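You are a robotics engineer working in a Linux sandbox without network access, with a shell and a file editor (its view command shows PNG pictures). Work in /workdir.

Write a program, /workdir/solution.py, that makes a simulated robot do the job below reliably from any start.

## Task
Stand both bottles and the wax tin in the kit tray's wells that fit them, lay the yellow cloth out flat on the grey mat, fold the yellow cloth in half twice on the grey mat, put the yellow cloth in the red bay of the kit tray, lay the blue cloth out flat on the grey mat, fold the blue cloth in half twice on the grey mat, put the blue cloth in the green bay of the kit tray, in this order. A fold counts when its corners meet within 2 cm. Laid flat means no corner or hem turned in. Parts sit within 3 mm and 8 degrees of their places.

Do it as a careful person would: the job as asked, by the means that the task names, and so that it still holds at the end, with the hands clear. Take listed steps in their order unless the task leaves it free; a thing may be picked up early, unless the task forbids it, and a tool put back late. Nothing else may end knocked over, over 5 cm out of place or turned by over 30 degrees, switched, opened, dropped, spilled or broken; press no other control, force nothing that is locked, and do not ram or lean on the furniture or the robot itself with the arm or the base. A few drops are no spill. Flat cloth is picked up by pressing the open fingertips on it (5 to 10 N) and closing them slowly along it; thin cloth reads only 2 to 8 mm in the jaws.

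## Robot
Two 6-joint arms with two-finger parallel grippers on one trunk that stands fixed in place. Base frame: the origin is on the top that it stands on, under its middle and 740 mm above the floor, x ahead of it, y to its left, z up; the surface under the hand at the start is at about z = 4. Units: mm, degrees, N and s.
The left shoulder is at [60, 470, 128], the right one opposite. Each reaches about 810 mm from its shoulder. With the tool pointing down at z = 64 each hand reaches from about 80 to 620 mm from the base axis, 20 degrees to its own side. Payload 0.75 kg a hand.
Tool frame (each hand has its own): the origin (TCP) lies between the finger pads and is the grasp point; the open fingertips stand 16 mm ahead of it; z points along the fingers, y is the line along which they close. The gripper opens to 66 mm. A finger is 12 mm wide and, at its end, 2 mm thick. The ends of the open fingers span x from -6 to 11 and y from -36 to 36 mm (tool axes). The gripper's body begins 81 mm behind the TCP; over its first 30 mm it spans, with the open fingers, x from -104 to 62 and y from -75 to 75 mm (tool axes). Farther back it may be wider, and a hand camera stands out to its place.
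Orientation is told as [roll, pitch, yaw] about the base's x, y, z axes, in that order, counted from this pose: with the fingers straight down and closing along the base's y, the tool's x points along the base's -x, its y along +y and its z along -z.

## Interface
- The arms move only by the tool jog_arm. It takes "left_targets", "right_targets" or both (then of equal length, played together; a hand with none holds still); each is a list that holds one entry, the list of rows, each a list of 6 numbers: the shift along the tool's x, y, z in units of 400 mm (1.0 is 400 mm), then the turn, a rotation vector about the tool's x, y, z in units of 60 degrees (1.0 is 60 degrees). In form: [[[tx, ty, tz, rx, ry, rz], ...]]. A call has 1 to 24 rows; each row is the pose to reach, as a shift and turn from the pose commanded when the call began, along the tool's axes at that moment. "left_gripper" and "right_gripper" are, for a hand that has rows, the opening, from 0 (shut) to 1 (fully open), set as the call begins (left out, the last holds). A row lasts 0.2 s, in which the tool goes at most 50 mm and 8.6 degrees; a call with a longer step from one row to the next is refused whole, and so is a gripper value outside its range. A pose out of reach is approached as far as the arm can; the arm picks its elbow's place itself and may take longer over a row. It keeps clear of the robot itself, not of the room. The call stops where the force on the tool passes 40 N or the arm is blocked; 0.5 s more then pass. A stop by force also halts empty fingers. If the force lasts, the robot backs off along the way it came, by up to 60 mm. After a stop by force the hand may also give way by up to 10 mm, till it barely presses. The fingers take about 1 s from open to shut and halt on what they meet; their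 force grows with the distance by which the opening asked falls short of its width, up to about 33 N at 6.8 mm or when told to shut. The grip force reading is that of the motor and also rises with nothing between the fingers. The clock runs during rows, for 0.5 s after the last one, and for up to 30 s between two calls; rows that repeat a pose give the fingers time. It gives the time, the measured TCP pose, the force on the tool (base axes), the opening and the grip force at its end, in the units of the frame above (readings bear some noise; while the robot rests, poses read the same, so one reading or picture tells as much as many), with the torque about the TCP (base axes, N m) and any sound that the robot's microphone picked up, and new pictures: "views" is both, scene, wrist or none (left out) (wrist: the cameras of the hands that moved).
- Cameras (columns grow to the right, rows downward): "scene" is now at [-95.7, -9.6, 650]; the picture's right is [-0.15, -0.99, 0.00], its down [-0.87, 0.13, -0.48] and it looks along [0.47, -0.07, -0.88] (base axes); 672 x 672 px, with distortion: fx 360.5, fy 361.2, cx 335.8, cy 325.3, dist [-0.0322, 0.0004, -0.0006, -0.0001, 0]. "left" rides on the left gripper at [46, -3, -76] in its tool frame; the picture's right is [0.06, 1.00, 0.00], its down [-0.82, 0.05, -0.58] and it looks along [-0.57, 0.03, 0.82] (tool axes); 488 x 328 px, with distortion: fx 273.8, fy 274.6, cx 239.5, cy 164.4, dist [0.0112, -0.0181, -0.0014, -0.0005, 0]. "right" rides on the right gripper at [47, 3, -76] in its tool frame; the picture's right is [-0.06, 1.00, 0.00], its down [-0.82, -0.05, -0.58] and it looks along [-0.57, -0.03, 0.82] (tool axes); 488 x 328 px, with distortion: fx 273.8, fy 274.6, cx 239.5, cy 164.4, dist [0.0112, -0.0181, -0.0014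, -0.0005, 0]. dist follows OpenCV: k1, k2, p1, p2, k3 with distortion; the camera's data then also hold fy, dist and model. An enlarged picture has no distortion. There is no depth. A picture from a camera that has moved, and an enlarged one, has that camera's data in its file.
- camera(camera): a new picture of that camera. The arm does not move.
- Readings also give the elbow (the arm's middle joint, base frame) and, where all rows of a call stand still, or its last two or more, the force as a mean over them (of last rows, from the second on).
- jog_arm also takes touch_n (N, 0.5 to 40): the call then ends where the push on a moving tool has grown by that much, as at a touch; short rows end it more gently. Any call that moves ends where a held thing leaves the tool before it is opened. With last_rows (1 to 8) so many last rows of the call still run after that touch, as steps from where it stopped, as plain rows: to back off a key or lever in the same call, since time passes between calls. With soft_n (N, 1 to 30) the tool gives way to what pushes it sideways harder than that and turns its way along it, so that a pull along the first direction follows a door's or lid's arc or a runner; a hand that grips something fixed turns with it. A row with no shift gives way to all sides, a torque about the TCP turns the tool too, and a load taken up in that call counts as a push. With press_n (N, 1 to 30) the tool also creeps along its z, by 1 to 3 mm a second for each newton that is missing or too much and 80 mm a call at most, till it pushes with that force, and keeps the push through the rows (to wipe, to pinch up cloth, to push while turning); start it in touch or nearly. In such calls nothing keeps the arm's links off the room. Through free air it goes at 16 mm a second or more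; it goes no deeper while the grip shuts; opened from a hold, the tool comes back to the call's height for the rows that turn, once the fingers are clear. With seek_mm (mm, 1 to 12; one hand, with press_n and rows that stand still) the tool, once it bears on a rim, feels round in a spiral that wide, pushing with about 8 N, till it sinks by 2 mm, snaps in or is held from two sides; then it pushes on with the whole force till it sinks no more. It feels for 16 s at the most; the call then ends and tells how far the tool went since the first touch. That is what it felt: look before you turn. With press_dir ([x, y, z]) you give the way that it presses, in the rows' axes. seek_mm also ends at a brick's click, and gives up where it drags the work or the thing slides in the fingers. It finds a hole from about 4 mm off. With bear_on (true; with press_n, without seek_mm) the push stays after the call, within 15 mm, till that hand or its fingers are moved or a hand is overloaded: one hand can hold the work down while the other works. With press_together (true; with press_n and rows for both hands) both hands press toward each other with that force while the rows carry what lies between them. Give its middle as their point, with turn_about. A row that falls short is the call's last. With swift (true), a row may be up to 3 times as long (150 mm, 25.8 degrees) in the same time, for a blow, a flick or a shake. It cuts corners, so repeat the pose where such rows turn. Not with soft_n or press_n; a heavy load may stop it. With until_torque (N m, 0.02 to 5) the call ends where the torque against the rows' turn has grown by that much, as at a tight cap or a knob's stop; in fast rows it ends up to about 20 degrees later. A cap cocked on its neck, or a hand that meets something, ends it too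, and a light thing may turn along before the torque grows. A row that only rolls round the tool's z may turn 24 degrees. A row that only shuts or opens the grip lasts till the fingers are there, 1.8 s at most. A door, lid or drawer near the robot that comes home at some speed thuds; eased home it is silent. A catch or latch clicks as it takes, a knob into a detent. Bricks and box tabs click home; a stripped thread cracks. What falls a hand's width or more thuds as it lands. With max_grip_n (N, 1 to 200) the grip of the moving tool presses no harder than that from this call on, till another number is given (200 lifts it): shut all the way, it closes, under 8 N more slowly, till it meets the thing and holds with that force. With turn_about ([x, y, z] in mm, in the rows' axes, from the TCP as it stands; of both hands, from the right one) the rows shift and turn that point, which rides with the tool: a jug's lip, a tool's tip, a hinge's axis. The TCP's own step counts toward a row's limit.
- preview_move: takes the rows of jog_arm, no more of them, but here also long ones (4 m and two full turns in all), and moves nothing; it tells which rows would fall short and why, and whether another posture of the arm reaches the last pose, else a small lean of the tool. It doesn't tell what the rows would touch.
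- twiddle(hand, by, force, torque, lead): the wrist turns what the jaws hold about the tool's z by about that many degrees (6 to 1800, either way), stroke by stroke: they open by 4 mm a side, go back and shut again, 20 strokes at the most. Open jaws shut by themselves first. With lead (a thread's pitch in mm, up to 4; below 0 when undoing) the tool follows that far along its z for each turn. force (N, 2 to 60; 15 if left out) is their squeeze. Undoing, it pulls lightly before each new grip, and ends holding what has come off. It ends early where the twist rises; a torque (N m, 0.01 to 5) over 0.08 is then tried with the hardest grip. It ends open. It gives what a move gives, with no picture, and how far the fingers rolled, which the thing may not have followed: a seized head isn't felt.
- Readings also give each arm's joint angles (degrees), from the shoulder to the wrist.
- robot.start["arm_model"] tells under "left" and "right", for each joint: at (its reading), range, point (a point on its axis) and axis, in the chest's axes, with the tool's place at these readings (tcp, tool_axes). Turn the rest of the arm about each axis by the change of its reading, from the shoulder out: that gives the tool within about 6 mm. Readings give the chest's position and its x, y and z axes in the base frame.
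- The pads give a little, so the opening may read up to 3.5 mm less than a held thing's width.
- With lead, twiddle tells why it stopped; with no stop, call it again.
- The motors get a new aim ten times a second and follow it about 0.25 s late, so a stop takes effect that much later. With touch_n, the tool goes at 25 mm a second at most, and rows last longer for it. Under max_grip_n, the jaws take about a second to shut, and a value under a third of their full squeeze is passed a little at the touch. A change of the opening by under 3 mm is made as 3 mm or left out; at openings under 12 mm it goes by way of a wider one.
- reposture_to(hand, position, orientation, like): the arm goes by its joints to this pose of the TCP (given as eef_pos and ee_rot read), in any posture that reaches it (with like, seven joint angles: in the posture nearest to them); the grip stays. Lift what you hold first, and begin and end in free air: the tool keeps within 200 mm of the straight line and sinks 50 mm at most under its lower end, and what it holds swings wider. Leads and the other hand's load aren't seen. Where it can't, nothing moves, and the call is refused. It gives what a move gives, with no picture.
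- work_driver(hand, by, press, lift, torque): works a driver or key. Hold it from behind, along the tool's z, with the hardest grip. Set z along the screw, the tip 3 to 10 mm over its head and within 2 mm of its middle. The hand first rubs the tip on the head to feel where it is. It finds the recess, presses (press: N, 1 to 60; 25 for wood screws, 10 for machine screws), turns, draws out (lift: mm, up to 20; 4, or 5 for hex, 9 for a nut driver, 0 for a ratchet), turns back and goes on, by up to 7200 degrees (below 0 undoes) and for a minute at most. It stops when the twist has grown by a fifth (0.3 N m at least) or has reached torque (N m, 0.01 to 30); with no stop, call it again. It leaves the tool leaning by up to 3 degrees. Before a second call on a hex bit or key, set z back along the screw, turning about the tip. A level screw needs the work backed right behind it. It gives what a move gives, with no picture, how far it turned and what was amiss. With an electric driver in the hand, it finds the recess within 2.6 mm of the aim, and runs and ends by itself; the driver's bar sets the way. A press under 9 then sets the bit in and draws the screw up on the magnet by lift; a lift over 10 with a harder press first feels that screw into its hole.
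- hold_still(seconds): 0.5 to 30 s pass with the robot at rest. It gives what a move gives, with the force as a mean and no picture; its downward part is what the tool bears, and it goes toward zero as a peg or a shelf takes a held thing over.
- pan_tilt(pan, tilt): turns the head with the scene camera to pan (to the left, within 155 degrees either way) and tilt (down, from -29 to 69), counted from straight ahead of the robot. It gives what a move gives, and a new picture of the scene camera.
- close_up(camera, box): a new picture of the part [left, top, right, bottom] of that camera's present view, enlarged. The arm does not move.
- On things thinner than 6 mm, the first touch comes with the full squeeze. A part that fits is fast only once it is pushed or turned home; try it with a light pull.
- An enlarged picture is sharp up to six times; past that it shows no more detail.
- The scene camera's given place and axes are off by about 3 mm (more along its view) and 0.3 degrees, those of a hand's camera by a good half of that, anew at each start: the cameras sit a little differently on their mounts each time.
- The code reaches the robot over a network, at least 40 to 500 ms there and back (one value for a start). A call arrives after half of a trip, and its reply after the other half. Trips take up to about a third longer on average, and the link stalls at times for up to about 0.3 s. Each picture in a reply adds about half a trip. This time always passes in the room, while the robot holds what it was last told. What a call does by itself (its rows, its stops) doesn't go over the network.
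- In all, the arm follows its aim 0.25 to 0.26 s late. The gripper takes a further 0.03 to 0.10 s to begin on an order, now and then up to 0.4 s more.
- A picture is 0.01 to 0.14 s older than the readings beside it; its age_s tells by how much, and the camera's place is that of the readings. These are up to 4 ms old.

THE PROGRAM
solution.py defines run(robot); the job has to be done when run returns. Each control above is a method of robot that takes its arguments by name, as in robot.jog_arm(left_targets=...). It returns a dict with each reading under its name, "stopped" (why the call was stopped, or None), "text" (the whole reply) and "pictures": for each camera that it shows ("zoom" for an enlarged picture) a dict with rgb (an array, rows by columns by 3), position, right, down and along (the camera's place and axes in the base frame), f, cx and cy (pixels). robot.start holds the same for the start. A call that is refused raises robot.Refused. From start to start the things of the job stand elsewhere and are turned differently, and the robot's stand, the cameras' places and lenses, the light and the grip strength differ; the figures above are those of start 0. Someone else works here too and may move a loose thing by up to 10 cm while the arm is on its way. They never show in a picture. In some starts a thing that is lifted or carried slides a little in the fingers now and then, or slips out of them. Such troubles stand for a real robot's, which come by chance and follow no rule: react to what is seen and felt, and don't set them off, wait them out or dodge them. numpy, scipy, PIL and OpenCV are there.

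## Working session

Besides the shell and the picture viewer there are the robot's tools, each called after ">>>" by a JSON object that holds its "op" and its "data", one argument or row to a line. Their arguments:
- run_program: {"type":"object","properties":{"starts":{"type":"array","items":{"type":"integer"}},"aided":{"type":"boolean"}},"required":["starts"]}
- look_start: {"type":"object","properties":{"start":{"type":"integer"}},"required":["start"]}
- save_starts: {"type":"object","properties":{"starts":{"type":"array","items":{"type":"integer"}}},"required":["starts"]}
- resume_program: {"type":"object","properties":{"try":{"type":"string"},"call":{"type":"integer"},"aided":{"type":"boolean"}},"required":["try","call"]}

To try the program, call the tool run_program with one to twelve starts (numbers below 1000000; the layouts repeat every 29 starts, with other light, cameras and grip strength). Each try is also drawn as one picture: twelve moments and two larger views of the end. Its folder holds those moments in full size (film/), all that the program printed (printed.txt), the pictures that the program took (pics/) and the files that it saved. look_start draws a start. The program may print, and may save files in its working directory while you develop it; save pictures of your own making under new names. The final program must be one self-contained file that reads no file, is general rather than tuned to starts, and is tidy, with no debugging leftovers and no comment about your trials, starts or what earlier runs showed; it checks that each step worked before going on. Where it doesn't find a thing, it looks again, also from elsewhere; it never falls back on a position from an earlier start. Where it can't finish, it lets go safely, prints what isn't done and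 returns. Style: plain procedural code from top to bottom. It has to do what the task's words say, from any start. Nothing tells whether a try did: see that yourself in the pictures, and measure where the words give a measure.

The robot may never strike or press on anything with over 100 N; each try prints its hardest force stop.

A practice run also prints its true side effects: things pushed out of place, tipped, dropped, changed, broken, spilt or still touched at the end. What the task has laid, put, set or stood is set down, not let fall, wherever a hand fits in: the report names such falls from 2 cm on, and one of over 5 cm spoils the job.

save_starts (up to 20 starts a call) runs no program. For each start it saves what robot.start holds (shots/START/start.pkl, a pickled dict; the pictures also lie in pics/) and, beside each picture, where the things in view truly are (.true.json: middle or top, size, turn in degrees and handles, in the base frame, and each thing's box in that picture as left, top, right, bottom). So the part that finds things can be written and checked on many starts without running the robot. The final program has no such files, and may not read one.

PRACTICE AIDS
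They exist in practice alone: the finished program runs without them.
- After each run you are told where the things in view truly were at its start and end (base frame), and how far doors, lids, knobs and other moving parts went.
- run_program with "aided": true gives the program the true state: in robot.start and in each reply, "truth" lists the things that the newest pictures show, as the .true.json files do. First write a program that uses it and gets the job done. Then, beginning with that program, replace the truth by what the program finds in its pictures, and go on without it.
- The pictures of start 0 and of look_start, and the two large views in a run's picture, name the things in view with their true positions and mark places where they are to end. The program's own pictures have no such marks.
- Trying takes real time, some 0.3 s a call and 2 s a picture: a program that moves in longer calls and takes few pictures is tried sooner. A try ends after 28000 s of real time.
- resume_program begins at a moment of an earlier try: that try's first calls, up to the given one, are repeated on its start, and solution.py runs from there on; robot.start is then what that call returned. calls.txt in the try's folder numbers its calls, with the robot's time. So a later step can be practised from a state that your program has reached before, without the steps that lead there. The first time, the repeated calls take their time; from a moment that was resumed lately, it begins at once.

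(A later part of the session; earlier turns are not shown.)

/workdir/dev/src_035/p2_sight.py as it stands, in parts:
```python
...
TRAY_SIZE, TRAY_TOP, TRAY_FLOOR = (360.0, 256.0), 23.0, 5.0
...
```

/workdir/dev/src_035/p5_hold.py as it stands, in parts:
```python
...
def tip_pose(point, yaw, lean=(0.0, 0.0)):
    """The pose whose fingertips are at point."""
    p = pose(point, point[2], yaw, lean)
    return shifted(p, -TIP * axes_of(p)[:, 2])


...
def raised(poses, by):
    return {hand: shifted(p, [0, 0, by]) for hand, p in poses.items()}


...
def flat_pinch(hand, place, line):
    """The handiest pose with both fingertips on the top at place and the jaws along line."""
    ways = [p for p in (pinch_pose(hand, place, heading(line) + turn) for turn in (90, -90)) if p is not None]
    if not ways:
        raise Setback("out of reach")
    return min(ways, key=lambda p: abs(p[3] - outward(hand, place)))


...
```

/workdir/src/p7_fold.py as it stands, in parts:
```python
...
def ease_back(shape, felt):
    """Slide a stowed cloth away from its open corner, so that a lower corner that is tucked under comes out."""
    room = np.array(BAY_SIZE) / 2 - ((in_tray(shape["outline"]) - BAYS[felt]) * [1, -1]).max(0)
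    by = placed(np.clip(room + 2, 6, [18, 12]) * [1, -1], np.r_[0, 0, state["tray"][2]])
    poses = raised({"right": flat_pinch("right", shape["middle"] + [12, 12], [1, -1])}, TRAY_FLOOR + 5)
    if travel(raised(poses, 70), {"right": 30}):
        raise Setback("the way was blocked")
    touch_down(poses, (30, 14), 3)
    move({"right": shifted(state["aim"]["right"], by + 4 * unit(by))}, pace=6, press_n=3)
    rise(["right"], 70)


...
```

```bash
cd /workdir && python3 - <<'EOF'
def sub(p,a,b):
    s=open(p).read(); assert s.count(a)==1,(p,a,s.count(a)); open(p,'w').write(s.replace(a,b))
sub('src/p7_fold.py','''raised({"right": flat_pinch("right", shape["middle"] + [12, 12], [1, -1])}, TRAY_FLOOR + 5)''','''{"right": tip_pose(np.r_[shape["middle"] + [15, 15], TRAY_FLOOR + 6], 90, (0, -15))}''')
EOF
python3 dev/sim.py | grep "ease\|\.\]$"; dev/build.sh dev/keys.py dev/e29.py; cp -r src dev/src_036
```

```text
[395. -10.   0.]
ease clear 501 bottles 69 rows 47 cpu 0.1 [] 
ease clear 541 bottles 60 rows 47 cpu 0.1 [] 
[345. -60.   0.]
ease clear 548 bottles 69 rows 47 cpu 0.1 [] 
ease clear 570 bottles 60 rows 47 cpu 0.1 [] 
[395. -60.   0.]
ease clear 549 bottles 69 rows 47 cpu 0.1 [] 
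ease clear 586 bottles 60 rows 47 cpu 0.1 [] 
[345. -10.   0.]
ease clear 500 bottles 69 rows 47 cpu 0.1 [] 
ease clear 524 bottles 60 rows 47 cpu 0.2 [] 
[295. -10.   0.]
ease clear 500 bottles 69 rows 47 cpu 0.1 [] 
ease clear 511 bottles 60 rows 47 cpu 0.1 [] 
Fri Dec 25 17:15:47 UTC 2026
undefined: set()
unused: ['_survey', '_find_cloth', '_spread', '_fold_flat', '_fold_again', '_stow', '_pinch', '_let_go', '_off_wells', '_run', 'worst', '_see_folded', '_corner_spread', '_hand_zoom', '_see_stowed', '_smooth_corner', '_ease_back', '_fold_twice', 'tell'] []
```

>>> {"op": "run_program", "data": {
  "starts": [82,87,90,92,94,95,96,97,98,99,100,101],
  "aided": true
}}

```text
start 82: the program ran to its end; ended at 944 s after 570 calls; force stops 0; side effects: none; picture: runs/036_start82/film.png
truly, at the start (base frame, mm): white polish bottle middle [291.0, -633.0, 55.0], turned 37.0 degrees; lemon oil bottle middle [462.0, -565.0, 43.0], turned 6.0 degrees; wax tin middle [81.0, -635.0, 17.0], turned -8.0 degrees; yellow cloth middle [211.0, 219.0, 15.0], its own corners [[205.0, 227.0, 1.0], [129.0, 142.0, 1.0], [218.0, 112.0, 1.0], [308.0, 313.0, 5.0]], 43% lying open; grey mat top [345.0, -60.0, 4.0], turned -90.0 degrees; red bay of the kit tray top [267.0, -347.0, 5.0], turned -90.0 degrees; blue cloth middle [441.0, 253.0, 15.0], its own corners [[354.0, 286.0, 1.0], [434.0, 237.0, 1.0], [548.0, 212.0, 1.0], [452.0, 366.0, 1.0]], 32% lying open; green bay of the kit tray top [444.0, -347.0, 5.0], turned -90.0 degrees
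truly, at the end (base frame, mm): white polish bottle middle [462.0, -467.0, 60.0], turned 75.0 degrees; lemon oil bottle middle [351.0, -468.0, 48.0], turned 20.0 degrees; wax tin middle [240.0, -470.0, 22.0], turned 78.0 degrees; yellow cloth middle [276.0, -366.0, 10.0], its own corners [[227.0, -295.0, 13.0], [212.0, -315.0, 6.0], [212.0, -318.0, 6.0], [214.0, -327.0, 16.0]], 26% lying open; grey mat top [345.0, -60.0, 4.0], turned -90.0 degrees; red bay of the kit tray top [261.0, -347.0, 5.0], turned -89.0 degrees; blue cloth middle [446.0, -356.0, 11.0], its own corners [[377.0, -312.0, 14.0], [393.0, -293.0, 14.0], [388.0, -302.0, 6.0], [392.0, -319.0, 17.0]], 26% lying open; green bay of the kit tray top [438.0, -344.0, 5.0], turned -89.0 degrees; kit tray middle [349.0, -379.0, 12.0], turned -89.0 degrees

start 87: the program ran to its end; ended at 952 s after 607 calls; force stops 0; side effects: none; picture: runs/036_start87/film.png
truly, at the start (base frame, mm): white polish bottle middle [347.0, -538.0, 55.0], turned 105.0 degrees; lemon oil bottle middle [552.0, -510.0, 43.0], turned 119.0 degrees; wax tin middle [234.0, -532.0, 17.0], turned -158.0 degrees; yellow cloth middle [217.0, 231.0, 16.0], its own corners [[189.0, 256.0, 2.0], [171.0, 189.0, 36.0], [260.0, 122.0, 7.0], [281.0, 345.0, 5.0]], 40% lying open; grey mat top [345.0, -10.0, 4.0], turned -90.0 degrees; red bay of the kit tray top [266.0, -297.0, 5.0], turned -90.0 degrees; blue cloth middle [496.0, 291.0, 15.0], its own corners [[423.0, 325.0, 1.0], [485.0, 271.0, 1.0], [597.0, 254.0, 1.0], [527.0, 288.0, 33.0]], 23% lying open; green bay of the kit tray top [443.0, -297.0, 5.0], turned -90.0 degrees; kit tray middle [355.0, -330.0, 12.0], turned -90.0 degrees
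truly, at the end (base frame, mm): white polish bottle middle [461.0, -417.0, 60.0], turned 125.0 degrees; lemon oil bottle middle [349.0, -418.0, 48.0], turned 133.0 degrees; wax tin middle [240.0, -418.0, 22.0], turned -121.0 degrees; yellow cloth middle [272.0, -314.0, 9.0], its own corners [[209.0, -269.0, 19.0], [212.0, -254.0, 6.0], [214.0, -245.0, 6.0], [206.0, -268.0, 6.0]], 28% lying open; grey mat top [345.0, -10.0, 4.0], turned -90.0 degrees; red bay of the kit tray top [260.0, -296.0, 5.0], turned -89.0 degrees; blue cloth middle [361.0, -23.0, 6.0], its own corners [[490.0, 101.0, 11.0], [241.0, 101.0, 12.0], [232.0, -141.0, 13.0], [475.0, -140.0, 5.0]], 98% lying open; green bay of the kit tray top [437.0, -294.0, 5.0], turned -89.0 degrees; kit tray middle [349.0, -328.0, 12.0], turned -89.0 degrees

start 90: the program ran to its end; ended at 939 s after 566 calls; force stops 0; side effects: none; picture: runs/036_start90/film.png
truly, at the start (base frame, mm): white polish bottle middle [267.0, -634.0, 55.0], turned 23.0 degrees; lemon oil bottle middle [460.0, -589.0, 43.0], turned 18.0 degrees; wax tin middle [583.0, -597.0, 17.0], turned -161.0 degrees; yellow cloth middle [246.0, 256.0, 15.0], its own corners [[248.0, 259.0, 1.0], [169.0, 234.0, 30.0], [237.0, 137.0, 1.0], [350.0, 284.0, 2.0]], 39% lying open; grey mat top [395.0, -60.0, 4.0], turned -90.0 degrees; red bay of the kit tray top [316.0, -347.0, 5.0], turned -90.0 degrees; blue cloth middle [548.0, 212.0, 15.0], its own corners [[459.0, 218.0, 1.0], [532.0, 197.0, 1.0], [639.0, 176.0, 1.0], [615.0, 298.0, 1.0]], 29% lying open; green bay of the kit tray top [493.0, -347.0, 5.0], turned -90.0 degrees
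truly, at the end (base frame, mm): white polish bottle middle [510.0, -467.0, 60.0], turned 62.0 degrees; lemon oil bottle middle [398.0, -467.0, 48.0], turned 28.0 degrees; wax tin middle [289.0, -468.0, 22.0], turned -147.0 degrees; yellow cloth middle [319.0, -352.0, 9.0], its own corners [[250.0, -303.0, 9.0], [255.0, -298.0, 20.0], [253.0, -307.0, 19.0], [261.0, -308.0, 6.0]], 26% lying open; grey mat top [395.0, -60.0, 4.0], turned -90.0 degrees; red bay of the kit tray top [309.0, -345.0, 5.0], turned -89.0 degrees; blue cloth middle [380.0, -53.0, 5.0], its own corners [[492.0, 64.0, 19.0], [490.0, -158.0, 14.0], [256.0, -180.0, 5.0], [264.0, 66.0, 16.0]], 97% lying open; green bay of the kit tray top [486.0, -344.0, 5.0], turned -89.0 degrees; kit tray middle [398.0, -378.0, 12.0], turned -89.0 degrees

start 92: the program ran to its end; ended at 1148 s after 634 calls; force stops 0; side effects: none; picture: runs/036_start92/film.png
truly, at the start (base frame, mm): white polish bottle middle [129.0, -585.0, 55.0], turned -157.0 degrees; lemon oil bottle middle [321.0, -529.0, 43.0], turned -172.0 degrees; wax tin middle [471.0, -537.0, 17.0], turned 169.0 degrees; yellow cloth middle [137.0, 248.0, 16.0], its own corners [[136.0, 261.0, 1.0], [64.0, 190.0, 21.0], [114.0, 141.0, 6.0], [254.0, 308.0, 2.0]], 40% lying open; grey mat top [295.0, -10.0, 4.0], turned -90.0 degrees; red bay of the kit tray top [216.0, -297.0, 5.0], turned -90.0 degrees; blue cloth middle [465.0, 251.0, 14.0], its own corners [[390.0, 305.0, 1.0], [450.0, 246.0, 1.0], [547.0, 201.0, 1.0], [549.0, 335.0, 1.0]], 31% lying open; green bay of the kit tray top [393.0, -297.0, 5.0], turned -90.0 degrees
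truly, at the end (base frame, mm): white polish bottle middle [409.0, -416.0, 60.0], turned -90.0 degrees; lemon oil bottle middle [297.0, -418.0, 48.0], turned -146.0 degrees; wax tin middle [188.0, -420.0, 22.0], turned -162.0 degrees; yellow cloth middle [222.0, -313.0, 11.0], its own corners [[155.0, -252.0, 14.0], [166.0, -270.0, 14.0], [162.0, -278.0, 20.0], [161.0, -246.0, 6.0]], 27% lying open; grey mat top [295.0, -10.0, 4.0], turned -90.0 degrees; red bay of the kit tray top [207.0, -297.0, 5.0], turned -89.0 degrees; blue cloth middle [465.0, 252.0, 14.0], its own corners [[392.0, 309.0, 1.0], [451.0, 246.0, 1.0], [547.0, 201.0, 1.0], [549.0, 335.0, 1.0]], 31% lying open; green bay of the kit tray top [384.0, -294.0, 5.0], turned -89.0 degrees; kit tray middle [296.0, -329.0, 12.0], turned -89.0 degrees

start 94: the program ran to its end; ended at 910 s after 591 calls; force stops 0; side effects: none; picture: runs/036_start94/film.png
truly, at the start (base frame, mm): white polish bottle middle [375.0, -566.0, 55.0], turned -136.0 degrees; lemon oil bottle middle [516.0, -588.0, 43.0], turned 52.0 degrees; wax tin middle [211.0, -581.0, 17.0], turned 179.0 degrees; yellow cloth middle [177.0, 240.0, 17.0], its own corners [[174.0, 234.0, 1.0], [105.0, 203.0, 21.0], [241.0, 139.0, 1.0], [244.0, 333.0, 1.0]], 37% lying open; grey mat top [345.0, -60.0, 4.0], turned -90.0 degrees; red bay of the kit tray top [266.0, -347.0, 5.0], turned -90.0 degrees; blue cloth middle [478.0, 209.0, 13.0], its own corners [[403.0, 249.0, 3.0], [473.0, 192.0, 0.0], [562.0, 168.0, 1.0], [550.0, 290.0, 14.0]], 26% lying open; green bay of the kit tray top [443.0, -347.0, 5.0], turned -90.0 degrees; kit tray middle [355.0, -380.0, 12.0], turned -90.0 degrees
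truly, at the end (base frame, mm): white polish bottle middle [454.0, -464.0, 60.0], turned -117.0 degrees; lemon oil bottle middle [343.0, -467.0, 48.0], turned 68.0 degrees; wax tin middle [234.0, -471.0, 22.0], turned -142.0 degrees; yellow cloth middle [261.0, -352.0, 9.0], its own corners [[201.0, -299.0, 14.0], [187.0, -312.0, 6.0], [188.0, -310.0, 6.0], [204.0, -297.0, 13.0]], 26% lying open; grey mat top [345.0, -60.0, 4.0], turned -90.0 degrees; red bay of the kit tray top [251.0, -346.0, 5.0], turned -88.0 degrees; blue cloth middle [356.0, -79.0, 11.0], its own corners [[225.0, -133.0, 8.0], [295.0, 75.0, 8.0], [370.0, 3.0, 5.0], [389.0, -170.0, 6.0]], 68% lying open; green bay of the kit tray top [428.0, -341.0, 5.0], turned -88.0 degrees; kit tray middle [341.0, -377.0, 12.0], turned -88.0 degrees

start 95: the program ran to its end; ended at 984 s after 613 calls; force stops 0; side effects: none; picture: runs/036_start95/film.png
truly, at the start (base frame, mm): white polish bottle middle [208.0, -515.0, 55.0], turned -150.0 degrees; lemon oil bottle middle [462.0, -502.0, 43.0], turned -141.0 degrees; wax tin middle [396.0, -630.0, 17.0], turned 77.0 degrees; yellow cloth middle [284.0, 319.0, 15.0], its own corners [[275.0, 334.0, 1.0], [227.0, 229.0, 1.0], [318.0, 206.0, 1.0], [369.0, 426.0, 5.0]], 43% lying open; grey mat top [395.0, -10.0, 4.0], turned -90.0 degrees; red bay of the kit tray top [316.0, -297.0, 5.0], turned -90.0 degrees; blue cloth middle [571.0, 243.0, 14.0], its own corners [[478.0, 259.0, 1.0], [556.0, 231.0, 1.0], [678.0, 226.0, 1.0], [621.0, 344.0, 1.0]], 31% lying open; green bay of the kit tray top [493.0, -297.0, 5.0], turned -90.0 degrees; kit tray middle [405.0, -330.0, 12.0], turned -90.0 degrees
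truly, at the end (base frame, mm): white polish bottle middle [509.0, -416.0, 60.0], turned -127.0 degrees; lemon oil bottle middle [398.0, -419.0, 48.0], turned -125.0 degrees; wax tin middle [287.0, -420.0, 22.0], turned 115.0 degrees; yellow cloth middle [317.0, -310.0, 9.0], its own corners [[250.0, -263.0, 7.0], [260.0, -275.0, 6.0], [255.0, -254.0, 19.0], [262.0, -265.0, 8.0]], 26% lying open; grey mat top [395.0, -10.0, 4.0], turned -90.0 degrees; red bay of the kit tray top [307.0, -297.0, 5.0], turned -89.0 degrees; blue cloth middle [494.0, -297.0, 9.0], its own corners [[428.0, -242.0, 10.0], [427.0, -247.0, 11.0], [427.0, -254.0, 6.0], [429.0, -251.0, 19.0]], 26% lying open; green bay of the kit tray top [484.0, -293.0, 5.0], turned -89.0 degrees; kit tray middle [397.0, -329.0, 12.0], turned -89.0 degrees

start 96: the program ran to its end; ended at 1053 s after 587 calls; force stops 0; side effects: none; picture: runs/036_start96/film.png
truly, at the start (base frame, mm): white polish bottle middle [350.0, -628.0, 55.0], turned 91.0 degrees; lemon oil bottle middle [600.0, -546.0, 43.0], turned -76.0 degrees; wax tin middle [422.0, -558.0, 17.0], turned -155.0 degrees; yellow cloth middle [252.0, 242.0, 14.0], its own corners [[230.0, 256.0, 1.0], [182.0, 176.0, 1.0], [240.0, 119.0, 5.0], [378.0, 304.0, 4.0]], 46% lying open; grey mat top [395.0, -10.0, 4.0], turned -90.0 degrees; red bay of the kit tray top [317.0, -297.0, 5.0], turned -90.0 degrees; blue cloth middle [501.0, 276.0, 13.0], its own corners [[416.0, 321.0, 1.0], [476.0, 266.0, 1.0], [604.0, 231.0, 1.0], [532.0, 268.0, 13.0]], 27% lying open; green bay of the kit tray top [494.0, -297.0, 5.0], turned -90.0 degrees
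truly, at the end (base frame, mm): white polish bottle middle [511.0, -418.0, 60.0], turned 127.0 degrees; lemon oil bottle middle [400.0, -421.0, 48.0], turned -58.0 degrees; wax tin middle [290.0, -422.0, 22.0], turned -127.0 degrees; yellow cloth middle [322.0, -315.0, 9.0], its own corners [[257.0, -257.0, 16.0], [256.0, -272.0, 11.0], [271.0, -267.0, 10.0], [262.0, -261.0, 19.0]], 25% lying open; grey mat top [395.0, -10.0, 4.0], turned -90.0 degrees; red bay of the kit tray top [310.0, -298.0, 5.0], turned -89.0 degrees; blue cloth middle [500.0, -302.0, 9.0], its own corners [[438.0, -253.0, 6.0], [439.0, -250.0, 6.0], [438.0, -246.0, 10.0], [436.0, -243.0, 6.0]], 26% lying open; green bay of the kit tray top [487.0, -295.0, 5.0], turned -89.0 degrees; kit tray middle [399.0, -330.0, 12.0], turned -89.0 degrees

start 97: the program ran to its end; ended at 918 s after 546 calls; force stops 0; side effects: none; picture: runs/036_start97/film.png
truly, at the start (base frame, mm): white polish bottle middle [352.0, -521.0, 55.0], turned 57.0 degrees; lemon oil bottle middle [366.0, -592.0, 43.0], turned 113.0 degrees; wax tin middle [572.0, -540.0, 17.0], turned -10.0 degrees; yellow cloth middle [265.0, 297.0, 19.0], its own corners [[269.0, 308.0, 1.0], [197.0, 236.0, 1.0], [241.0, 198.0, 1.0], [374.0, 306.0, 3.0]], 33% lying open; grey mat top [395.0, -10.0, 4.0], turned -90.0 degrees; red bay of the kit tray top [316.0, -297.0, 5.0], turned -90.0 degrees; blue cloth middle [519.0, 340.0, 16.0], its own corners [[428.0, 351.0, 1.0], [500.0, 332.0, 1.0], [613.0, 303.0, 1.0], [548.0, 346.0, 26.0]], 25% lying open; green bay of the kit tray top [493.0, -297.0, 5.0], turned -90.0 degrees; kit tray middle [405.0, -330.0, 12.0], turned -90.0 degrees
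truly, at the end (base frame, mm): white polish bottle middle [511.0, -418.0, 60.0], turned 89.0 degrees; lemon oil bottle middle [400.0, -419.0, 48.0], turned 145.0 degrees; wax tin middle [290.0, -421.0, 22.0], turned 7.0 degrees; yellow cloth middle [316.0, -311.0, 9.0], its own corners [[250.0, -261.0, 6.0], [244.0, -272.0, 8.0], [244.0, -272.0, 6.0], [250.0, -256.0, 6.0]], 27% lying open; grey mat top [395.0, -10.0, 4.0], turned -90.0 degrees; red bay of the kit tray top [310.0, -297.0, 5.0], turned -89.0 degrees; blue cloth middle [332.0, 85.0, 12.0], its own corners [[253.0, 10.0, 5.0], [253.0, 3.0, 5.0], [373.0, 204.0, 24.0], [403.0, 43.0, 5.0]], 37% lying open; green bay of the kit tray top [487.0, -295.0, 5.0], turned -89.0 degrees; kit tray middle [399.0, -329.0, 12.0], turned -89.0 degrees

start 98: the program ran to its end; ended at 1088 s after 582 calls; force stops 0; side effects: none; picture: runs/036_start98/film.png
truly, at the start (base frame, mm): white polish bottle middle [486.0, -515.0, 55.0], turned 177.0 degrees; lemon oil bottle middle [530.0, -587.0, 43.0], turned -125.0 degrees; wax tin middle [355.0, -547.0, 17.0], turned -103.0 degrees; yellow cloth middle [278.0, 325.0, 15.0], its own corners [[269.0, 328.0, 1.0], [242.0, 234.0, 1.0], [299.0, 216.0, 1.0], [360.0, 433.0, 6.0]], 41% lying open; grey mat top [395.0, -10.0, 4.0], turned -90.0 degrees; red bay of the kit tray top [316.0, -297.0, 5.0], turned -90.0 degrees; blue cloth middle [565.0, 263.0, 14.0], its own corners [[470.0, 273.0, 1.0], [545.0, 260.0, 1.0], [678.0, 267.0, 1.0], [615.0, 357.0, 1.0]], 30% lying open; green bay of the kit tray top [493.0, -297.0, 5.0], turned -90.0 degrees; kit tray middle [405.0, -330.0, 12.0], turned -90.0 degrees
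truly, at the end (base frame, mm): white polish bottle middle [511.0, -418.0, 60.0], turned -169.0 degrees; lemon oil bottle middle [401.0, -420.0, 48.0], turned -102.0 degrees; wax tin middle [291.0, -421.0, 22.0], turned -76.0 degrees; yellow cloth middle [319.0, -311.0, 10.0], its own corners [[266.0, -248.0, 12.0], [265.0, -246.0, 14.0], [267.0, -244.0, 21.0], [277.0, -265.0, 5.0]], 25% lying open; grey mat top [395.0, -10.0, 4.0], turned -90.0 degrees; red bay of the kit tray top [310.0, -297.0, 5.0], turned -89.0 degrees; blue cloth middle [500.0, -306.0, 10.0], its own corners [[439.0, -244.0, 8.0], [462.0, -262.0, 5.0], [441.0, -259.0, 6.0], [438.0, -241.0, 8.0]], 25% lying open; green bay of the kit tray top [487.0, -295.0, 5.0], turned -89.0 degrees; kit tray middle [399.0, -330.0, 12.0], turned -89.0 degrees

start 99: the program ran to its end; ended at 947 s after 569 calls; force stops 0; side effects: none; picture: runs/036_start99/film.png
truly, at the start (base frame, mm): white polish bottle middle [405.0, -539.0, 55.0], turned -21.0 degrees; lemon oil bottle middle [279.0, -538.0, 43.0], turned 147.0 degrees; wax tin middle [188.0, -621.0, 17.0], turned 179.0 degrees; yellow cloth middle [280.0, 316.0, 14.0], its own corners [[263.0, 318.0, 1.0], [214.0, 227.0, 1.0], [335.0, 208.0, 1.0], [362.0, 419.0, 6.0]], 42% lying open; grey mat top [395.0, -10.0, 4.0], turned -90.0 degrees; red bay of the kit tray top [316.0, -297.0, 5.0], turned -90.0 degrees; blue cloth middle [510.0, 235.0, 15.0], its own corners [[419.0, 253.0, 1.0], [499.0, 224.0, 1.0], [618.0, 220.0, 1.0], [534.0, 346.0, 1.0]], 33% lying open; green bay of the kit tray top [493.0, -297.0, 5.0], turned -90.0 degrees; kit tray middle [405.0, -330.0, 12.0], turned -90.0 degrees
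truly, at the end (base frame, mm): white polish bottle middle [511.0, -418.0, 60.0], turned -3.0 degrees; lemon oil bottle middle [401.0, -418.0, 48.0], turned 174.0 degrees; wax tin middle [291.0, -420.0, 22.0], turned -119.0 degrees; yellow cloth middle [320.0, -302.0, 9.0], its own corners [[253.0, -252.0, 15.0], [270.0, -235.0, 9.0], [259.0, -246.0, 11.0], [249.0, -251.0, 6.0]], 26% lying open; grey mat top [395.0, -10.0, 4.0], turned -90.0 degrees; red bay of the kit tray top [311.0, -296.0, 5.0], turned -89.0 degrees; blue cloth middle [368.0, -17.0, 13.0], its own corners [[287.0, -12.0, 34.0], [234.0, 60.0, 16.0], [433.0, 97.0, 5.0], [476.0, -145.0, 15.0]], 53% lying open; green bay of the kit tray top [488.0, -294.0, 5.0], turned -89.0 degrees; kit tray middle [399.0, -329.0, 12.0], turned -89.0 degrees

start 100: the program ran to its end; ended at 927 s after 586 calls; force stops 0; side effects: none; picture: runs/036_start100/film.png
truly, at the start (base frame, mm): white polish bottle middle [220.0, -589.0, 55.0], turned -39.0 degrees; lemon oil bottle middle [290.0, -532.0, 43.0], turned -8.0 degrees; wax tin middle [329.0, -600.0, 17.0], turned 152.0 degrees; yellow cloth middle [273.0, 299.0, 15.0], its own corners [[258.0, 315.0, 1.0], [217.0, 215.0, 1.0], [292.0, 184.0, 11.0], [368.0, 399.0, 5.0]], 44% lying open; grey mat top [395.0, -10.0, 4.0], turned -90.0 degrees; red bay of the kit tray top [316.0, -297.0, 5.0], turned -90.0 degrees; blue cloth middle [520.0, 306.0, 16.0], its own corners [[442.0, 343.0, 2.0], [501.0, 289.0, 1.0], [606.0, 250.0, 1.0], [504.0, 292.0, 40.0]], 23% lying open; green bay of the kit tray top [493.0, -297.0, 5.0], turned -90.0 degrees; kit tray middle [405.0, -330.0, 12.0], turned -90.0 degrees
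truly, at the end (base frame, mm): white polish bottle middle [510.0, -416.0, 60.0], turned 4.0 degrees; lemon oil bottle middle [399.0, -415.0, 48.0], turned 15.0 degrees; wax tin middle [290.0, -415.0, 22.0], turned -171.0 degrees; yellow cloth middle [315.0, -311.0, 10.0], its own corners [[265.0, -256.0, 6.0], [254.0, -241.0, 6.0], [260.0, -248.0, 19.0], [274.0, -271.0, 6.0]], 27% lying open; grey mat top [395.0, -10.0, 4.0], turned -90.0 degrees; red bay of the kit tray top [311.0, -292.0, 5.0], turned -90.0 degrees; blue cloth middle [520.0, 306.0, 16.0], its own corners [[442.0, 343.0, 2.0], [501.0, 289.0, 1.0], [606.0, 250.0, 1.0], [504.0, 292.0, 40.0]], 23% lying open; green bay of the kit tray top [488.0, -292.0, 5.0], turned -90.0 degrees; kit tray middle [399.0, -326.0, 12.0], turned -90.0 degrees

start 101: the program ran to its end; ended at 998 s after 632 calls; force stops 0; side effects: none; picture: runs/036_start101/film.png
truly, at the start (base frame, mm): white polish bottle middle [304.0, -510.0, 55.0], turned -163.0 degrees; lemon oil bottle middle [645.0, -479.0, 43.0], turned -46.0 degrees; wax tin middle [391.0, -517.0, 17.0], turned 105.0 degrees; yellow cloth middle [293.0, 279.0, 17.0], its own corners [[267.0, 314.0, 3.0], [214.0, 245.0, 11.0], [300.0, 170.0, 29.0], [387.0, 344.0, 6.0]], 34% lying open; grey mat top [395.0, -10.0, 4.0], turned -90.0 degrees; red bay of the kit tray top [316.0, -297.0, 5.0], turned -90.0 degrees; blue cloth middle [546.0, 258.0, 14.0], its own corners [[462.0, 303.0, 1.0], [519.0, 263.0, 1.0], [629.0, 185.0, 2.0], [550.0, 251.0, 18.0]], 30% lying open; green bay of the kit tray top [493.0, -297.0, 5.0], turned -90.0 degrees
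truly, at the end (base frame, mm): white polish bottle middle [510.0, -418.0, 60.0], turned -147.0 degrees; lemon oil bottle middle [399.0, -420.0, 48.0], turned -36.0 degrees; wax tin middle [290.0, -422.0, 22.0], turned 128.0 degrees; yellow cloth middle [322.0, -309.0, 8.0], its own corners [[259.0, -254.0, 17.0], [256.0, -255.0, 6.0], [257.0, -255.0, 6.0], [268.0, -259.0, 14.0]], 26% lying open; grey mat top [395.0, -10.0, 4.0], turned -90.0 degrees; red bay of the kit tray top [309.0, -299.0, 5.0], turned -89.0 degrees; blue cloth middle [487.0, -294.0, 9.0], its own corners [[411.0, -257.0, 6.0], [420.0, -247.0, 16.0], [417.0, -245.0, 8.0], [413.0, -251.0, 11.0]], 26% lying open; green bay of the kit tray top [486.0, -296.0, 5.0], turned -89.0 degrees; kit tray middle [398.0, -331.0, 12.0], turned -89.0 degrees
```

```bash
cd /workdir && python3 $(ls dev/s5.py s5.py 2>/dev/null|head -1) 036
```

```text
82 items t=167 
   y ro9 n3 t=265 one7,5 g2.2 two35/38 O2 T: G21 two33/34 O3 g3.1 G24 bay34/34 T: G25 bay35/36 T: G26 bay35/36 E: G25 bay35/36 T: G24 bay35/35 
   b ro24 n6 t=710 one8,7 g5.0 two21/23 O6 T: G25 two21/23 O6 g2.8 G19 bay26/26 E: G19 bay27/27 T: G18 bay27/27 T: G18 bay26/26 T: G19 bay26/26 
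   b ro9 [Stopped: time] !time [Not done: folding and stowing the blue cloth]
87 items t=145 
   y ro24 n5 t=321 one4,4 g3.9 two28/33 O1 T: G36 two26/31 O1 g6.3 G24 bay21/23 T: G30 bay23/28 T: G28 bay24/27 E: G29 bay25/28 T: G28 bay25/28 
   b ro9 n5 t=701 one1,8 g1.8 !the_layers_were_not_ one10,11REJ 
   b ro24 [Stopped: time] !time [Not done: folding and stowing the blue cloth]
90 items t=155 
   y ro24 n9 t=483 one9,6 g2.1 two19/23 O1 T: G35 two20/23 O1 g3.1 G34 bay20/32 T: G9 bay13/19 T: G9 bay13/19 E: G10 bay12/19 T: G10 bay12/18 
   b ro9 [Stopped: time] !time [Not done: folding and stowing the blue cloth]
92 items t=173 
   y ro9 n4 t=345 one10,1 g2.2 two8/15 O-1 T: G15 two11/16 O0 g9.3 bay185/186 
   y ro24 n9 t=900 one5,7 g2.2 two48/49 O-0 T: G4 two46/47 O-0 g5.8 G35 bay26/32 T: G26 bay29/31 T: G34 bay29/32 E: G36 bay31/34 T: G37 bay32/35 
   b ro9 [Stopped: time] !time [Not done: folding and stowing the blue cloth]
94 items t=147 
   y ro24 n4 t=282 one5,7 g2.3 two18/22 O0 T: G24 two20/22 O1 g6.3 G21 bay18/23 E: G22 bay20/23 T: G1 bay22/24 T: G23 bay22/23 T: G24 bay23/24 
   b ro9 n6 t=669 one17,1 g2.0 two21/21 O-3 T: G27 two21/21 O-3 g2.6 G24 bay19/20 T: G20 bay18/19 T: G19 bay22/22 E: G19 bay20/20 T: G18 bay21/22 
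   b ro24 [Stopped: time] !time [Not done: folding and stowing the blue cloth]
95 items t=148 
   y ro9 n5 t=328 one6,3 g3.3 two19/21 O2 T: G22 two20/22 O4 g8.5 G19 bay14/30 T: G13 bay21/27 T: G12 bay23/27 E: G13 bay21/27 T: G11 bay22/25 
   b ro24 n6 t=757 one9,6 g3.0 two39/42 O0 T: G20 two19/22 O2 g3.0 G15 bay13/19 E: G20 bay14/21 T: G18 bay12/18 T: G12 bay12/14 T: G14 bay12/13 
   b ro9 [Stopped: time] !time [Not done: folding and stowing the blue cloth]
96 items t=175 
   y ro24 n4 t=309 one6,3 g2.3 two30/38 O2 T: G30 two19/28 O4 g3.8 G28 bay17/29 T: G21 bay22/28 T: G19 bay22/24 E: G18 bay19/21 T: G9 bay17/18 
   b ro9 n7 t=812 one2,2 g2.3 two14/20 O3 T: G19 two17/21 O5 g6.1 G14 bay9/19 E: G16 bay10/19 T: G10 bay9/10 T: G8 bay9/9 T: G7 bay10/10 
   b ro24 [Stopped: time] !time [Not done: folding and stowing the blue cloth]
97 items t=136 items t=216 
   y ro9 n4 t=347 one35,4 g2.0 two56/57 O6 T: G17 two57/58REJ 
   y ro24 n5 t=645 one5,2 g8.9 two12/13 O-0 T: G14 two10/11 O-0 g5.3 G17 bay16/20 E: G18 bay15/17 T: G17 bay17/17 T: G17 bay17/17 T: G18 bay17/17 
   b ro9 [Stopped: time] !time [Not done: folding and stowing the blue cloth]
98 items t=176 
   y ro9 n5 t=351 one14,3 g3.5 two14/18 O-2 T: G16 two16/19 O-1 g2.9 G5 bay23/38 E: G2 bay21/31 T: G5 bay23/28 T: G5 bay23/28 T: G5 bay23/28 
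   b ro24 n6 t=823 one7,3 g2.0 two19/22 O4 T: G14 two21/23 O4 g4.1 G7 bay27/28 T: G8 bay31/31 T: G4 bay33/33 E: G6 bay33/33 T: G4 bay32/32 
   b ro9 [Stopped: time] !time [Not done: folding and stowing the blue cloth]
99 items t=156 
   y ro24 n5 t=315 one1,3 g2.1 two22/23 O10 T: G15 two22/23 O10 g3.0 G27 bay29/30 T: G27 bay27/27 T: G26 bay26/26 E: G26 bay26/26 T: G25 bay26/27 
   b ro9 n6 t=771 one5,6 g7.4 two199/199REJ 
   b ro24 [Stopped: time] !time [Not done: folding and stowing the blue cloth]
100 items t=166 items t=193 
   y ro24 n5 t=351 one6,18 g2.3 two21/34 O17 !the_upper_layers_ove 
   y ro9 n7 t=714 one13,15 g2.3 two32/32 O6 T: G24 two33/33 O7 g3.6 G3 bay35/35 E: G24 bay32/32 T: G21 bay34/34 T: G2 bay36/36 T: G2 bay36/36 
   b ro24 [Stopped: time] !time [Not done: folding and stowing the blue cloth]
101 items t=146 
   y ro24 n6 t=366 one15,1 g2.4 two20/22 O-1 T: G24 two19/21 O-0 g6.6 G25 bay11/21 E: G24 bay13/17 T: G21 bay14/16 T: G20 bay13/15 T: G20 bay13/15 
   b ro9 n6 t=773 one7,3 g41.1 !the_way_was_blocked one7,3 g3.9 two15/20 O-2 T: G19 two15/18 O-2 g3.9 G28 bay17/26 T: G18 bay17/20 T: G13 bay16/19 E: G18 bay14/17 T: G17 bay13/17 
   b ro24 [Stopped: time] !time [Not done: folding and stowing the blue cloth]
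```

```bash
cd /workdir; wc -l src/*.py; cat src/p7_fold.py
```

```text
  320 src/p1_base.py
  341 src/p2_sight.py
  323 src/p3_items.py
  188 src/p4_cloth.py
  237 src/p5_hold.py
  243 src/p6_spread.py
  226 src/p7_fold.py
   29 src/p9_run.py
 1907 total


# ---------------------------------------------------------------- folding and stowing a cloth

def span_along(shape, place, way):
    """How far the cloth reaches from place along way, backward and forward."""
    offset = shape["outline"] - place
    along = offset[np.abs(cross(way, offset)) < 6] @ way
    if not len(along):
        raise Setback("the cloth is not where it was")
    return np.array([np.median(along[along < along.min() + 10]), np.median(along[along > along.max() - 10])])


def edge_at(shape, place, inward):
    """Where the line through place along inward enters the cloth."""
    return place + inward * span_along(shape, place, inward)[0]


def fold_flat(shape):
    """Lift the flat cloth by its middle line, so that its halves hang together, and draw it down with the fold toward the robot."""
    near_left, near_right, far_right, far_left = shape["corners"]
    back = unit(near_left + near_right - far_left - far_right)
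    middles = {"left": (near_left + far_left) / 2, "right": (near_right + far_right) / 2}
    inwards = {hand: unit(middles[other] - middles[hand]) for hand, other in zip(HANDS, HANDS[::-1])}
    places = {hand: edge_at(shape, middles[hand], inwards[hand]) + 14 * inwards[hand] for hand in HANDS}
    grips = {hand: pinch_pose(hand, places[hand], heading(-inwards[hand])) for hand in HANDS}
    if any(p is None for p in grips.values()):
        raise Setback("out of reach")
    pleat, ahead = 36, np.array([1.0, 0.0])
    middle, half, turn = np.mean(list(places.values()), 0), distance(*places.values()) / 2, wrap(180 - heading(back))

    def held(centre, z, share=1.0, tilt=0.0):
        return holding_poses({hand: np.r_[centre + SIDE[hand] * half * toward(90 - (1 - share) * turn), MAT_TOP + z] for hand in HANDS},
                             {hand: p[3] + share * turn - SIDE[hand] * tilt / 2 for hand, p in grips.items()}, dict.fromkeys(HANDS, tilt * ahead))

    hang = (CLOTH_SIZE - pleat) / 2 - 1.5
    end = np.array([max(state["mat"][0] - 138, 225), max(state["mat"][1] - 26, -70)])
    start = end + (hang + 70) * ahead
    downs = held(end, 9, 1, 25)
    pinch(grips, dict.fromkeys(HANDS, pleat), dict.fromkeys(HANDS, back), 10, 0, (0,))
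    carry(held(middle, 70, 0), pace=15)
    for hand in HANDS:
        resync(hand)
    carry(held(middle, hang + 45, 0), held(start + 8 * ahead, hang + 45), pace=15, rest=2)
    for hand in HANDS:
        resync(hand)
    carry(held(start, hang + 16), held(end + (hang + 8) * ahead, hang - 16), held(end + 0.64 * hang * ahead, 0.6 * hang, 1, 8),
          held(end + 32 * ahead, 34, 1, 18), raised(downs, 12), pace=15)
    set_down(downs, dict.fromkeys(HANDS, ahead), 20)


def scooping_pose(edge, inward, depth):
    """The right hand's pose with one fingertip off the edge of a folded cloth and the other so far inside it."""
    p = pinch_pose("right", edge + inward * (depth - 8) / 2, heading(inward) + 90)
    if p is None:
        raise Setback("out of reach")
    return p


def scoop(p, inward, depth, rake):
    """Take all layers of an edge, with the hand raked so that its outer finger bears on the mat."""
    pinch({"right": shifted(p, np.r_[0, 0, 0, 0, rake * inward])}, {"right": depth + 8}, {"right": inward}, 10, 1, (0,))
    if gap("right") < 1.85:
        raise Setback("the layers were not caught together")


def hold_down(place):
    """Press the left hand's closed fingers on the cloth, leaning clear of the right hand."""
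    ways = [tip_pose(np.r_[place, MAT_TOP + 3], yaw, lean * toward(-92)) for lean in (36, 39, 42) for yaw in (-12, 0)]
    p = max(ways, key=lambda p: min(clearance({"left": p, "right": state["aim"]["right"]}), 16))
    if travel({"left": shifted(p, [0, 70, 70])}, {"left": 0}):
        raise Setback("the way was blocked")
    resync("left")
    move({"left": shifted(p, [0, 24, 36])})
    touch_down({"left": p}, (14,), 3)
    press(["left"], 3, force=9, bear_on=True)


def fold_again(shape, again):
    """Lay the left end of the folded cloth on its right end, hold the fold down and stroke the top hem flat."""
    near_left, near_right, far_right, far_left = shape["corners"]
    inset, depth, across = 53, 34 + 5 * again, unit(near_right - far_right)
    start, end = far_left + inset * unit(near_left - far_left), far_right + inset * across
    way = unit(end - start)
    start, end = edge_at(shape, start, way), edge_at(shape, end, -way)
    p = scooping_pose(start, way, depth)
    scoop(p, way, depth, 2.3 + again)
    held = start + depth * way
    goal = end - (depth + 18) * way + ((tip_of(where("right"))[:2] - held) @ across - 2) * across

    def leaning(place, z, share=1.0):
        return {"right": holding_pose("right", np.r_[place, MAT_TOP + z], p[3], -28 * share * way, p[4:])}

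    down = leaning(goal, 14)
    carry(*[leaning(held + (1 - np.cos(np.pi * share)) / 2 * (goal - held), 6 + 0.44 * distance(held, goal) * np.sin(np.pi * share),
                    np.clip(2 * share - 0.5, 0, 1)) for share in (0.12, 0.25, 0.37, 0.5, 0.63, 0.75)], raised(down, 19), pace=15)
    descend(down, (8, 0))
    hold_down((start + end) / 2 + 15 * way + (98 - inset) * across)
    stay(down, 3, {"right": 20})
    glide(down, {"right": (depth + 10) * way})
    rise(down, 32)
    stroke = {"right": holding_pose("right", np.r_[end - (inset - 16) * across - 50 * way, MAT_TOP + 6], p[3], -28 * way)}
    move(raised(stroke, 32), gaps={"right": 0})
    descend(stroke, (8, 0))
    glide(stroke, {"right": 46 * way - 2 * across})
    press(["right"], 4, force=3)
    rise(down, 14)
    resync("left")
    rise(HANDS, 70)


def stow(shape, felt, again):
    """Lift the folded cloth by all its hems beside the open corner, turn it round and draw it into its bay over the far rim."""
    near_left, near_right, far_right, far_left = shape["corners"]
    way, aside, depth = unit(near_left + near_right - far_left - far_right), 32, 46 + 4 * again
    line = shape["corners"].mean(0) + aside * unit(near_right + far_right - near_left - far_left)
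    hem, tail = edge_at(shape, line, way), edge_at(shape, line, -way)
    p = scooping_pose(hem, way, depth)
    hang, ahead = distance(hem, tail) - depth, toward(state["tray"][2])
    drop, turn = np.hypot(hang, CLOTH_SIZE / 4 + aside) - 13, (heading(ahead) - heading(way)) % 360
    middle = placed(np.add(BAYS[felt], [0, aside - 2]), state["tray"])
    rim, end = middle + (BAY_SIZE[0] / 2 + 4) * ahead, middle + (distance(hem, tail) / 2 - hang - 12) * ahead

    def hanging(place, z, share=1.0, tilt=25):
        return {"right": holding_pose("right", np.r_[place, z], p[3] + share * turn, tilt * toward(heading(way) + share * turn))}

    down = hanging(end, TRAY_FLOOR + 12)
    legs = [[hanging(tail - (hang + 3) * toward(angle)[0] * way, MAT_TOP + 4 + hang * toward(angle)[1], 0, angle / 3.6) for angle in (18, 40, 60)]
            + [hanging(tail - 25 * way, drop + 50, 0)],
            [hanging(tail + share * (rim + 32 * ahead - tail), drop + 52, share) for share in (0.25, 0.5, 0.75, 1)],
            [hanging(rim + 26 * ahead, drop + 14), hanging(rim - 12 * ahead, drop), hanging(rim - 0.55 * hang * ahead, 0.65 * drop),
             hanging(end + 24 * ahead, 40), raised(down, 14)]]
    scoop(p, way, depth, 3.8 + again)
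    for leg in legs:
        carry(*leg, pace=13)
        resync("right")
    set_down(down, {"right": ahead}, 32, 24)


def smooth_corner(tip, floor):
    """Come down aslant on the open corner of a folded cloth, so that upturned tips are laid outwards, and press them flat."""
    poses = [shifted(flat_pinch("right", tip["place"] + inside * tip["inward"], tip["inward"]), [0, 0, floor - surface(tip["place"]) + height])
             for inside, height in ((58, 75), (56, 46), (50, 30), (36, 22), (21, 14))]
    if travel({"right": poses[0]}, {"right": 18}):
        raise Setback("the way was blocked")
    for p in poses[1:]:
        resync("right")
        move({"right": p}, pace=10)
    press(["right"], OPTION["rows"], force=9)
    rise(["right"], 70)


def ease_back(shape, felt):
    """Slide a stowed cloth away from its open corner, so that a lower corner that is tucked under comes out."""
    room = np.array(BAY_SIZE) / 2 - ((in_tray(shape["outline"]) - BAYS[felt]) * [1, -1]).max(0)
    by = placed(np.clip(room + 2, 6, [18, 12]) * [1, -1], np.r_[0, 0, state["tray"][2]])
    poses = {"right": tip_pose(np.r_[shape["middle"] + [15, 15], TRAY_FLOOR + 6], 90, (0, -15))}
    if travel(raised(poses, 70), {"right": 30}):
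        raise Setback("the way was blocked")
    touch_down(poses, (30, 14), 3)
    move({"right": shifted(state["aim"]["right"], by + 4 * unit(by))}, pace=6, press_n=3)
    rise(["right"], 70)


def see_folded(colour, folds, leeway):
    """The shape of a cloth that lies on the mat with so many folds: one clean rectangle, with no layer jutting out or turned back."""
    shape, sides = cloth_on_table(colour, 1 + 2 * folds), np.tile([CLOTH_SIZE / folds, CLOTH_SIZE / 2], 2) + 1.5
    if not (shape and np.abs(shape["sides"] - sides).max() < 14 * leeway and shape["ragged"] < 9 * leeway
            and shape["missing"].max() < 16 * leeway and on_mat(shape["corners"], -6 * leeway)):
        raise Setback("the fold is not even")
    return shape


def see_stowed(colour, felt):
    """The shape of a cloth that lies folded within its bay, and how far apart its layers' corners are."""
    shape = cloth_on_tray(colour, [felt])
    if not (shape and abs(shape["area"] / CLOTH_SIZE ** 2 - 0.25) < 0.05 and shape["ragged"] < 14
            and np.all(np.abs(in_tray(shape["outline"]) - BAYS[felt]) < np.array(BAY_SIZE) / 2 + 12)):
        raise Setback("the cloth does not lie neatly in its bay")
    return shape, corner_spread(shape["camera"], colour, corner_tips(shape)[0])


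def fold_twice(colour, flat, leeway):
    """Fold a flat cloth twice. Its corners have to meet, and the upper layers must not overhang and hide the lower ones."""
    fold_flat(flat)
    for again in range(3):
        halved = see_folded(colour, 1, leeway)
        try:
            fold_again(halved, again)
            break
        except Setback:
            let_go()
    quartered = see_folded(colour, 2, leeway)
    tip = corner_tips(quartered)[2]
    if (halved["corners"][2] - tip["place"]) @ unit(quartered["corners"][3] - tip["place"]) > 6 * leeway ** 2:
        raise Setback("the upper layers overhang")
    smooth_corner(tip, MAT_TOP)
    if corner_spread(hand_zoom(tip["place"], 135) or quartered["camera"], colour, tip) > 25 * leeway:
        raise Setback("the corners do not meet")


def put_in_bay(colour, felt, leeway):
    """Stow a folded cloth and smooth it until its corners are seen to meet."""
    for again in range(3):
        quartered = see_folded(colour, 2, leeway)
        locate_tray()
        try:
            stow(quartered, felt, again)
            break
        except Setback:
            let_go()
    settle(colour, felt, leeway)


def put_cloth_away(colour, felt, due):
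    """Go through the steps for one cloth, from the beginning again if its corners do not meet. The checks ease as time runs short."""
    doubled = False
    while state["reply"]["time"] < due:
        leeway = np.interp(state["reply"]["time"], [due - 1300, due - 300], [1, 1.8])
        try:
            fold_twice(colour, spread(colour, doubled, due), leeway)
            return put_in_bay(colour, felt, leeway)
        except (Setback, state["robot"].Refused):
            let_go()
        doubled = True
    raise GiveUp(f"the {colour} cloth could not be folded and stowed neatly")
```

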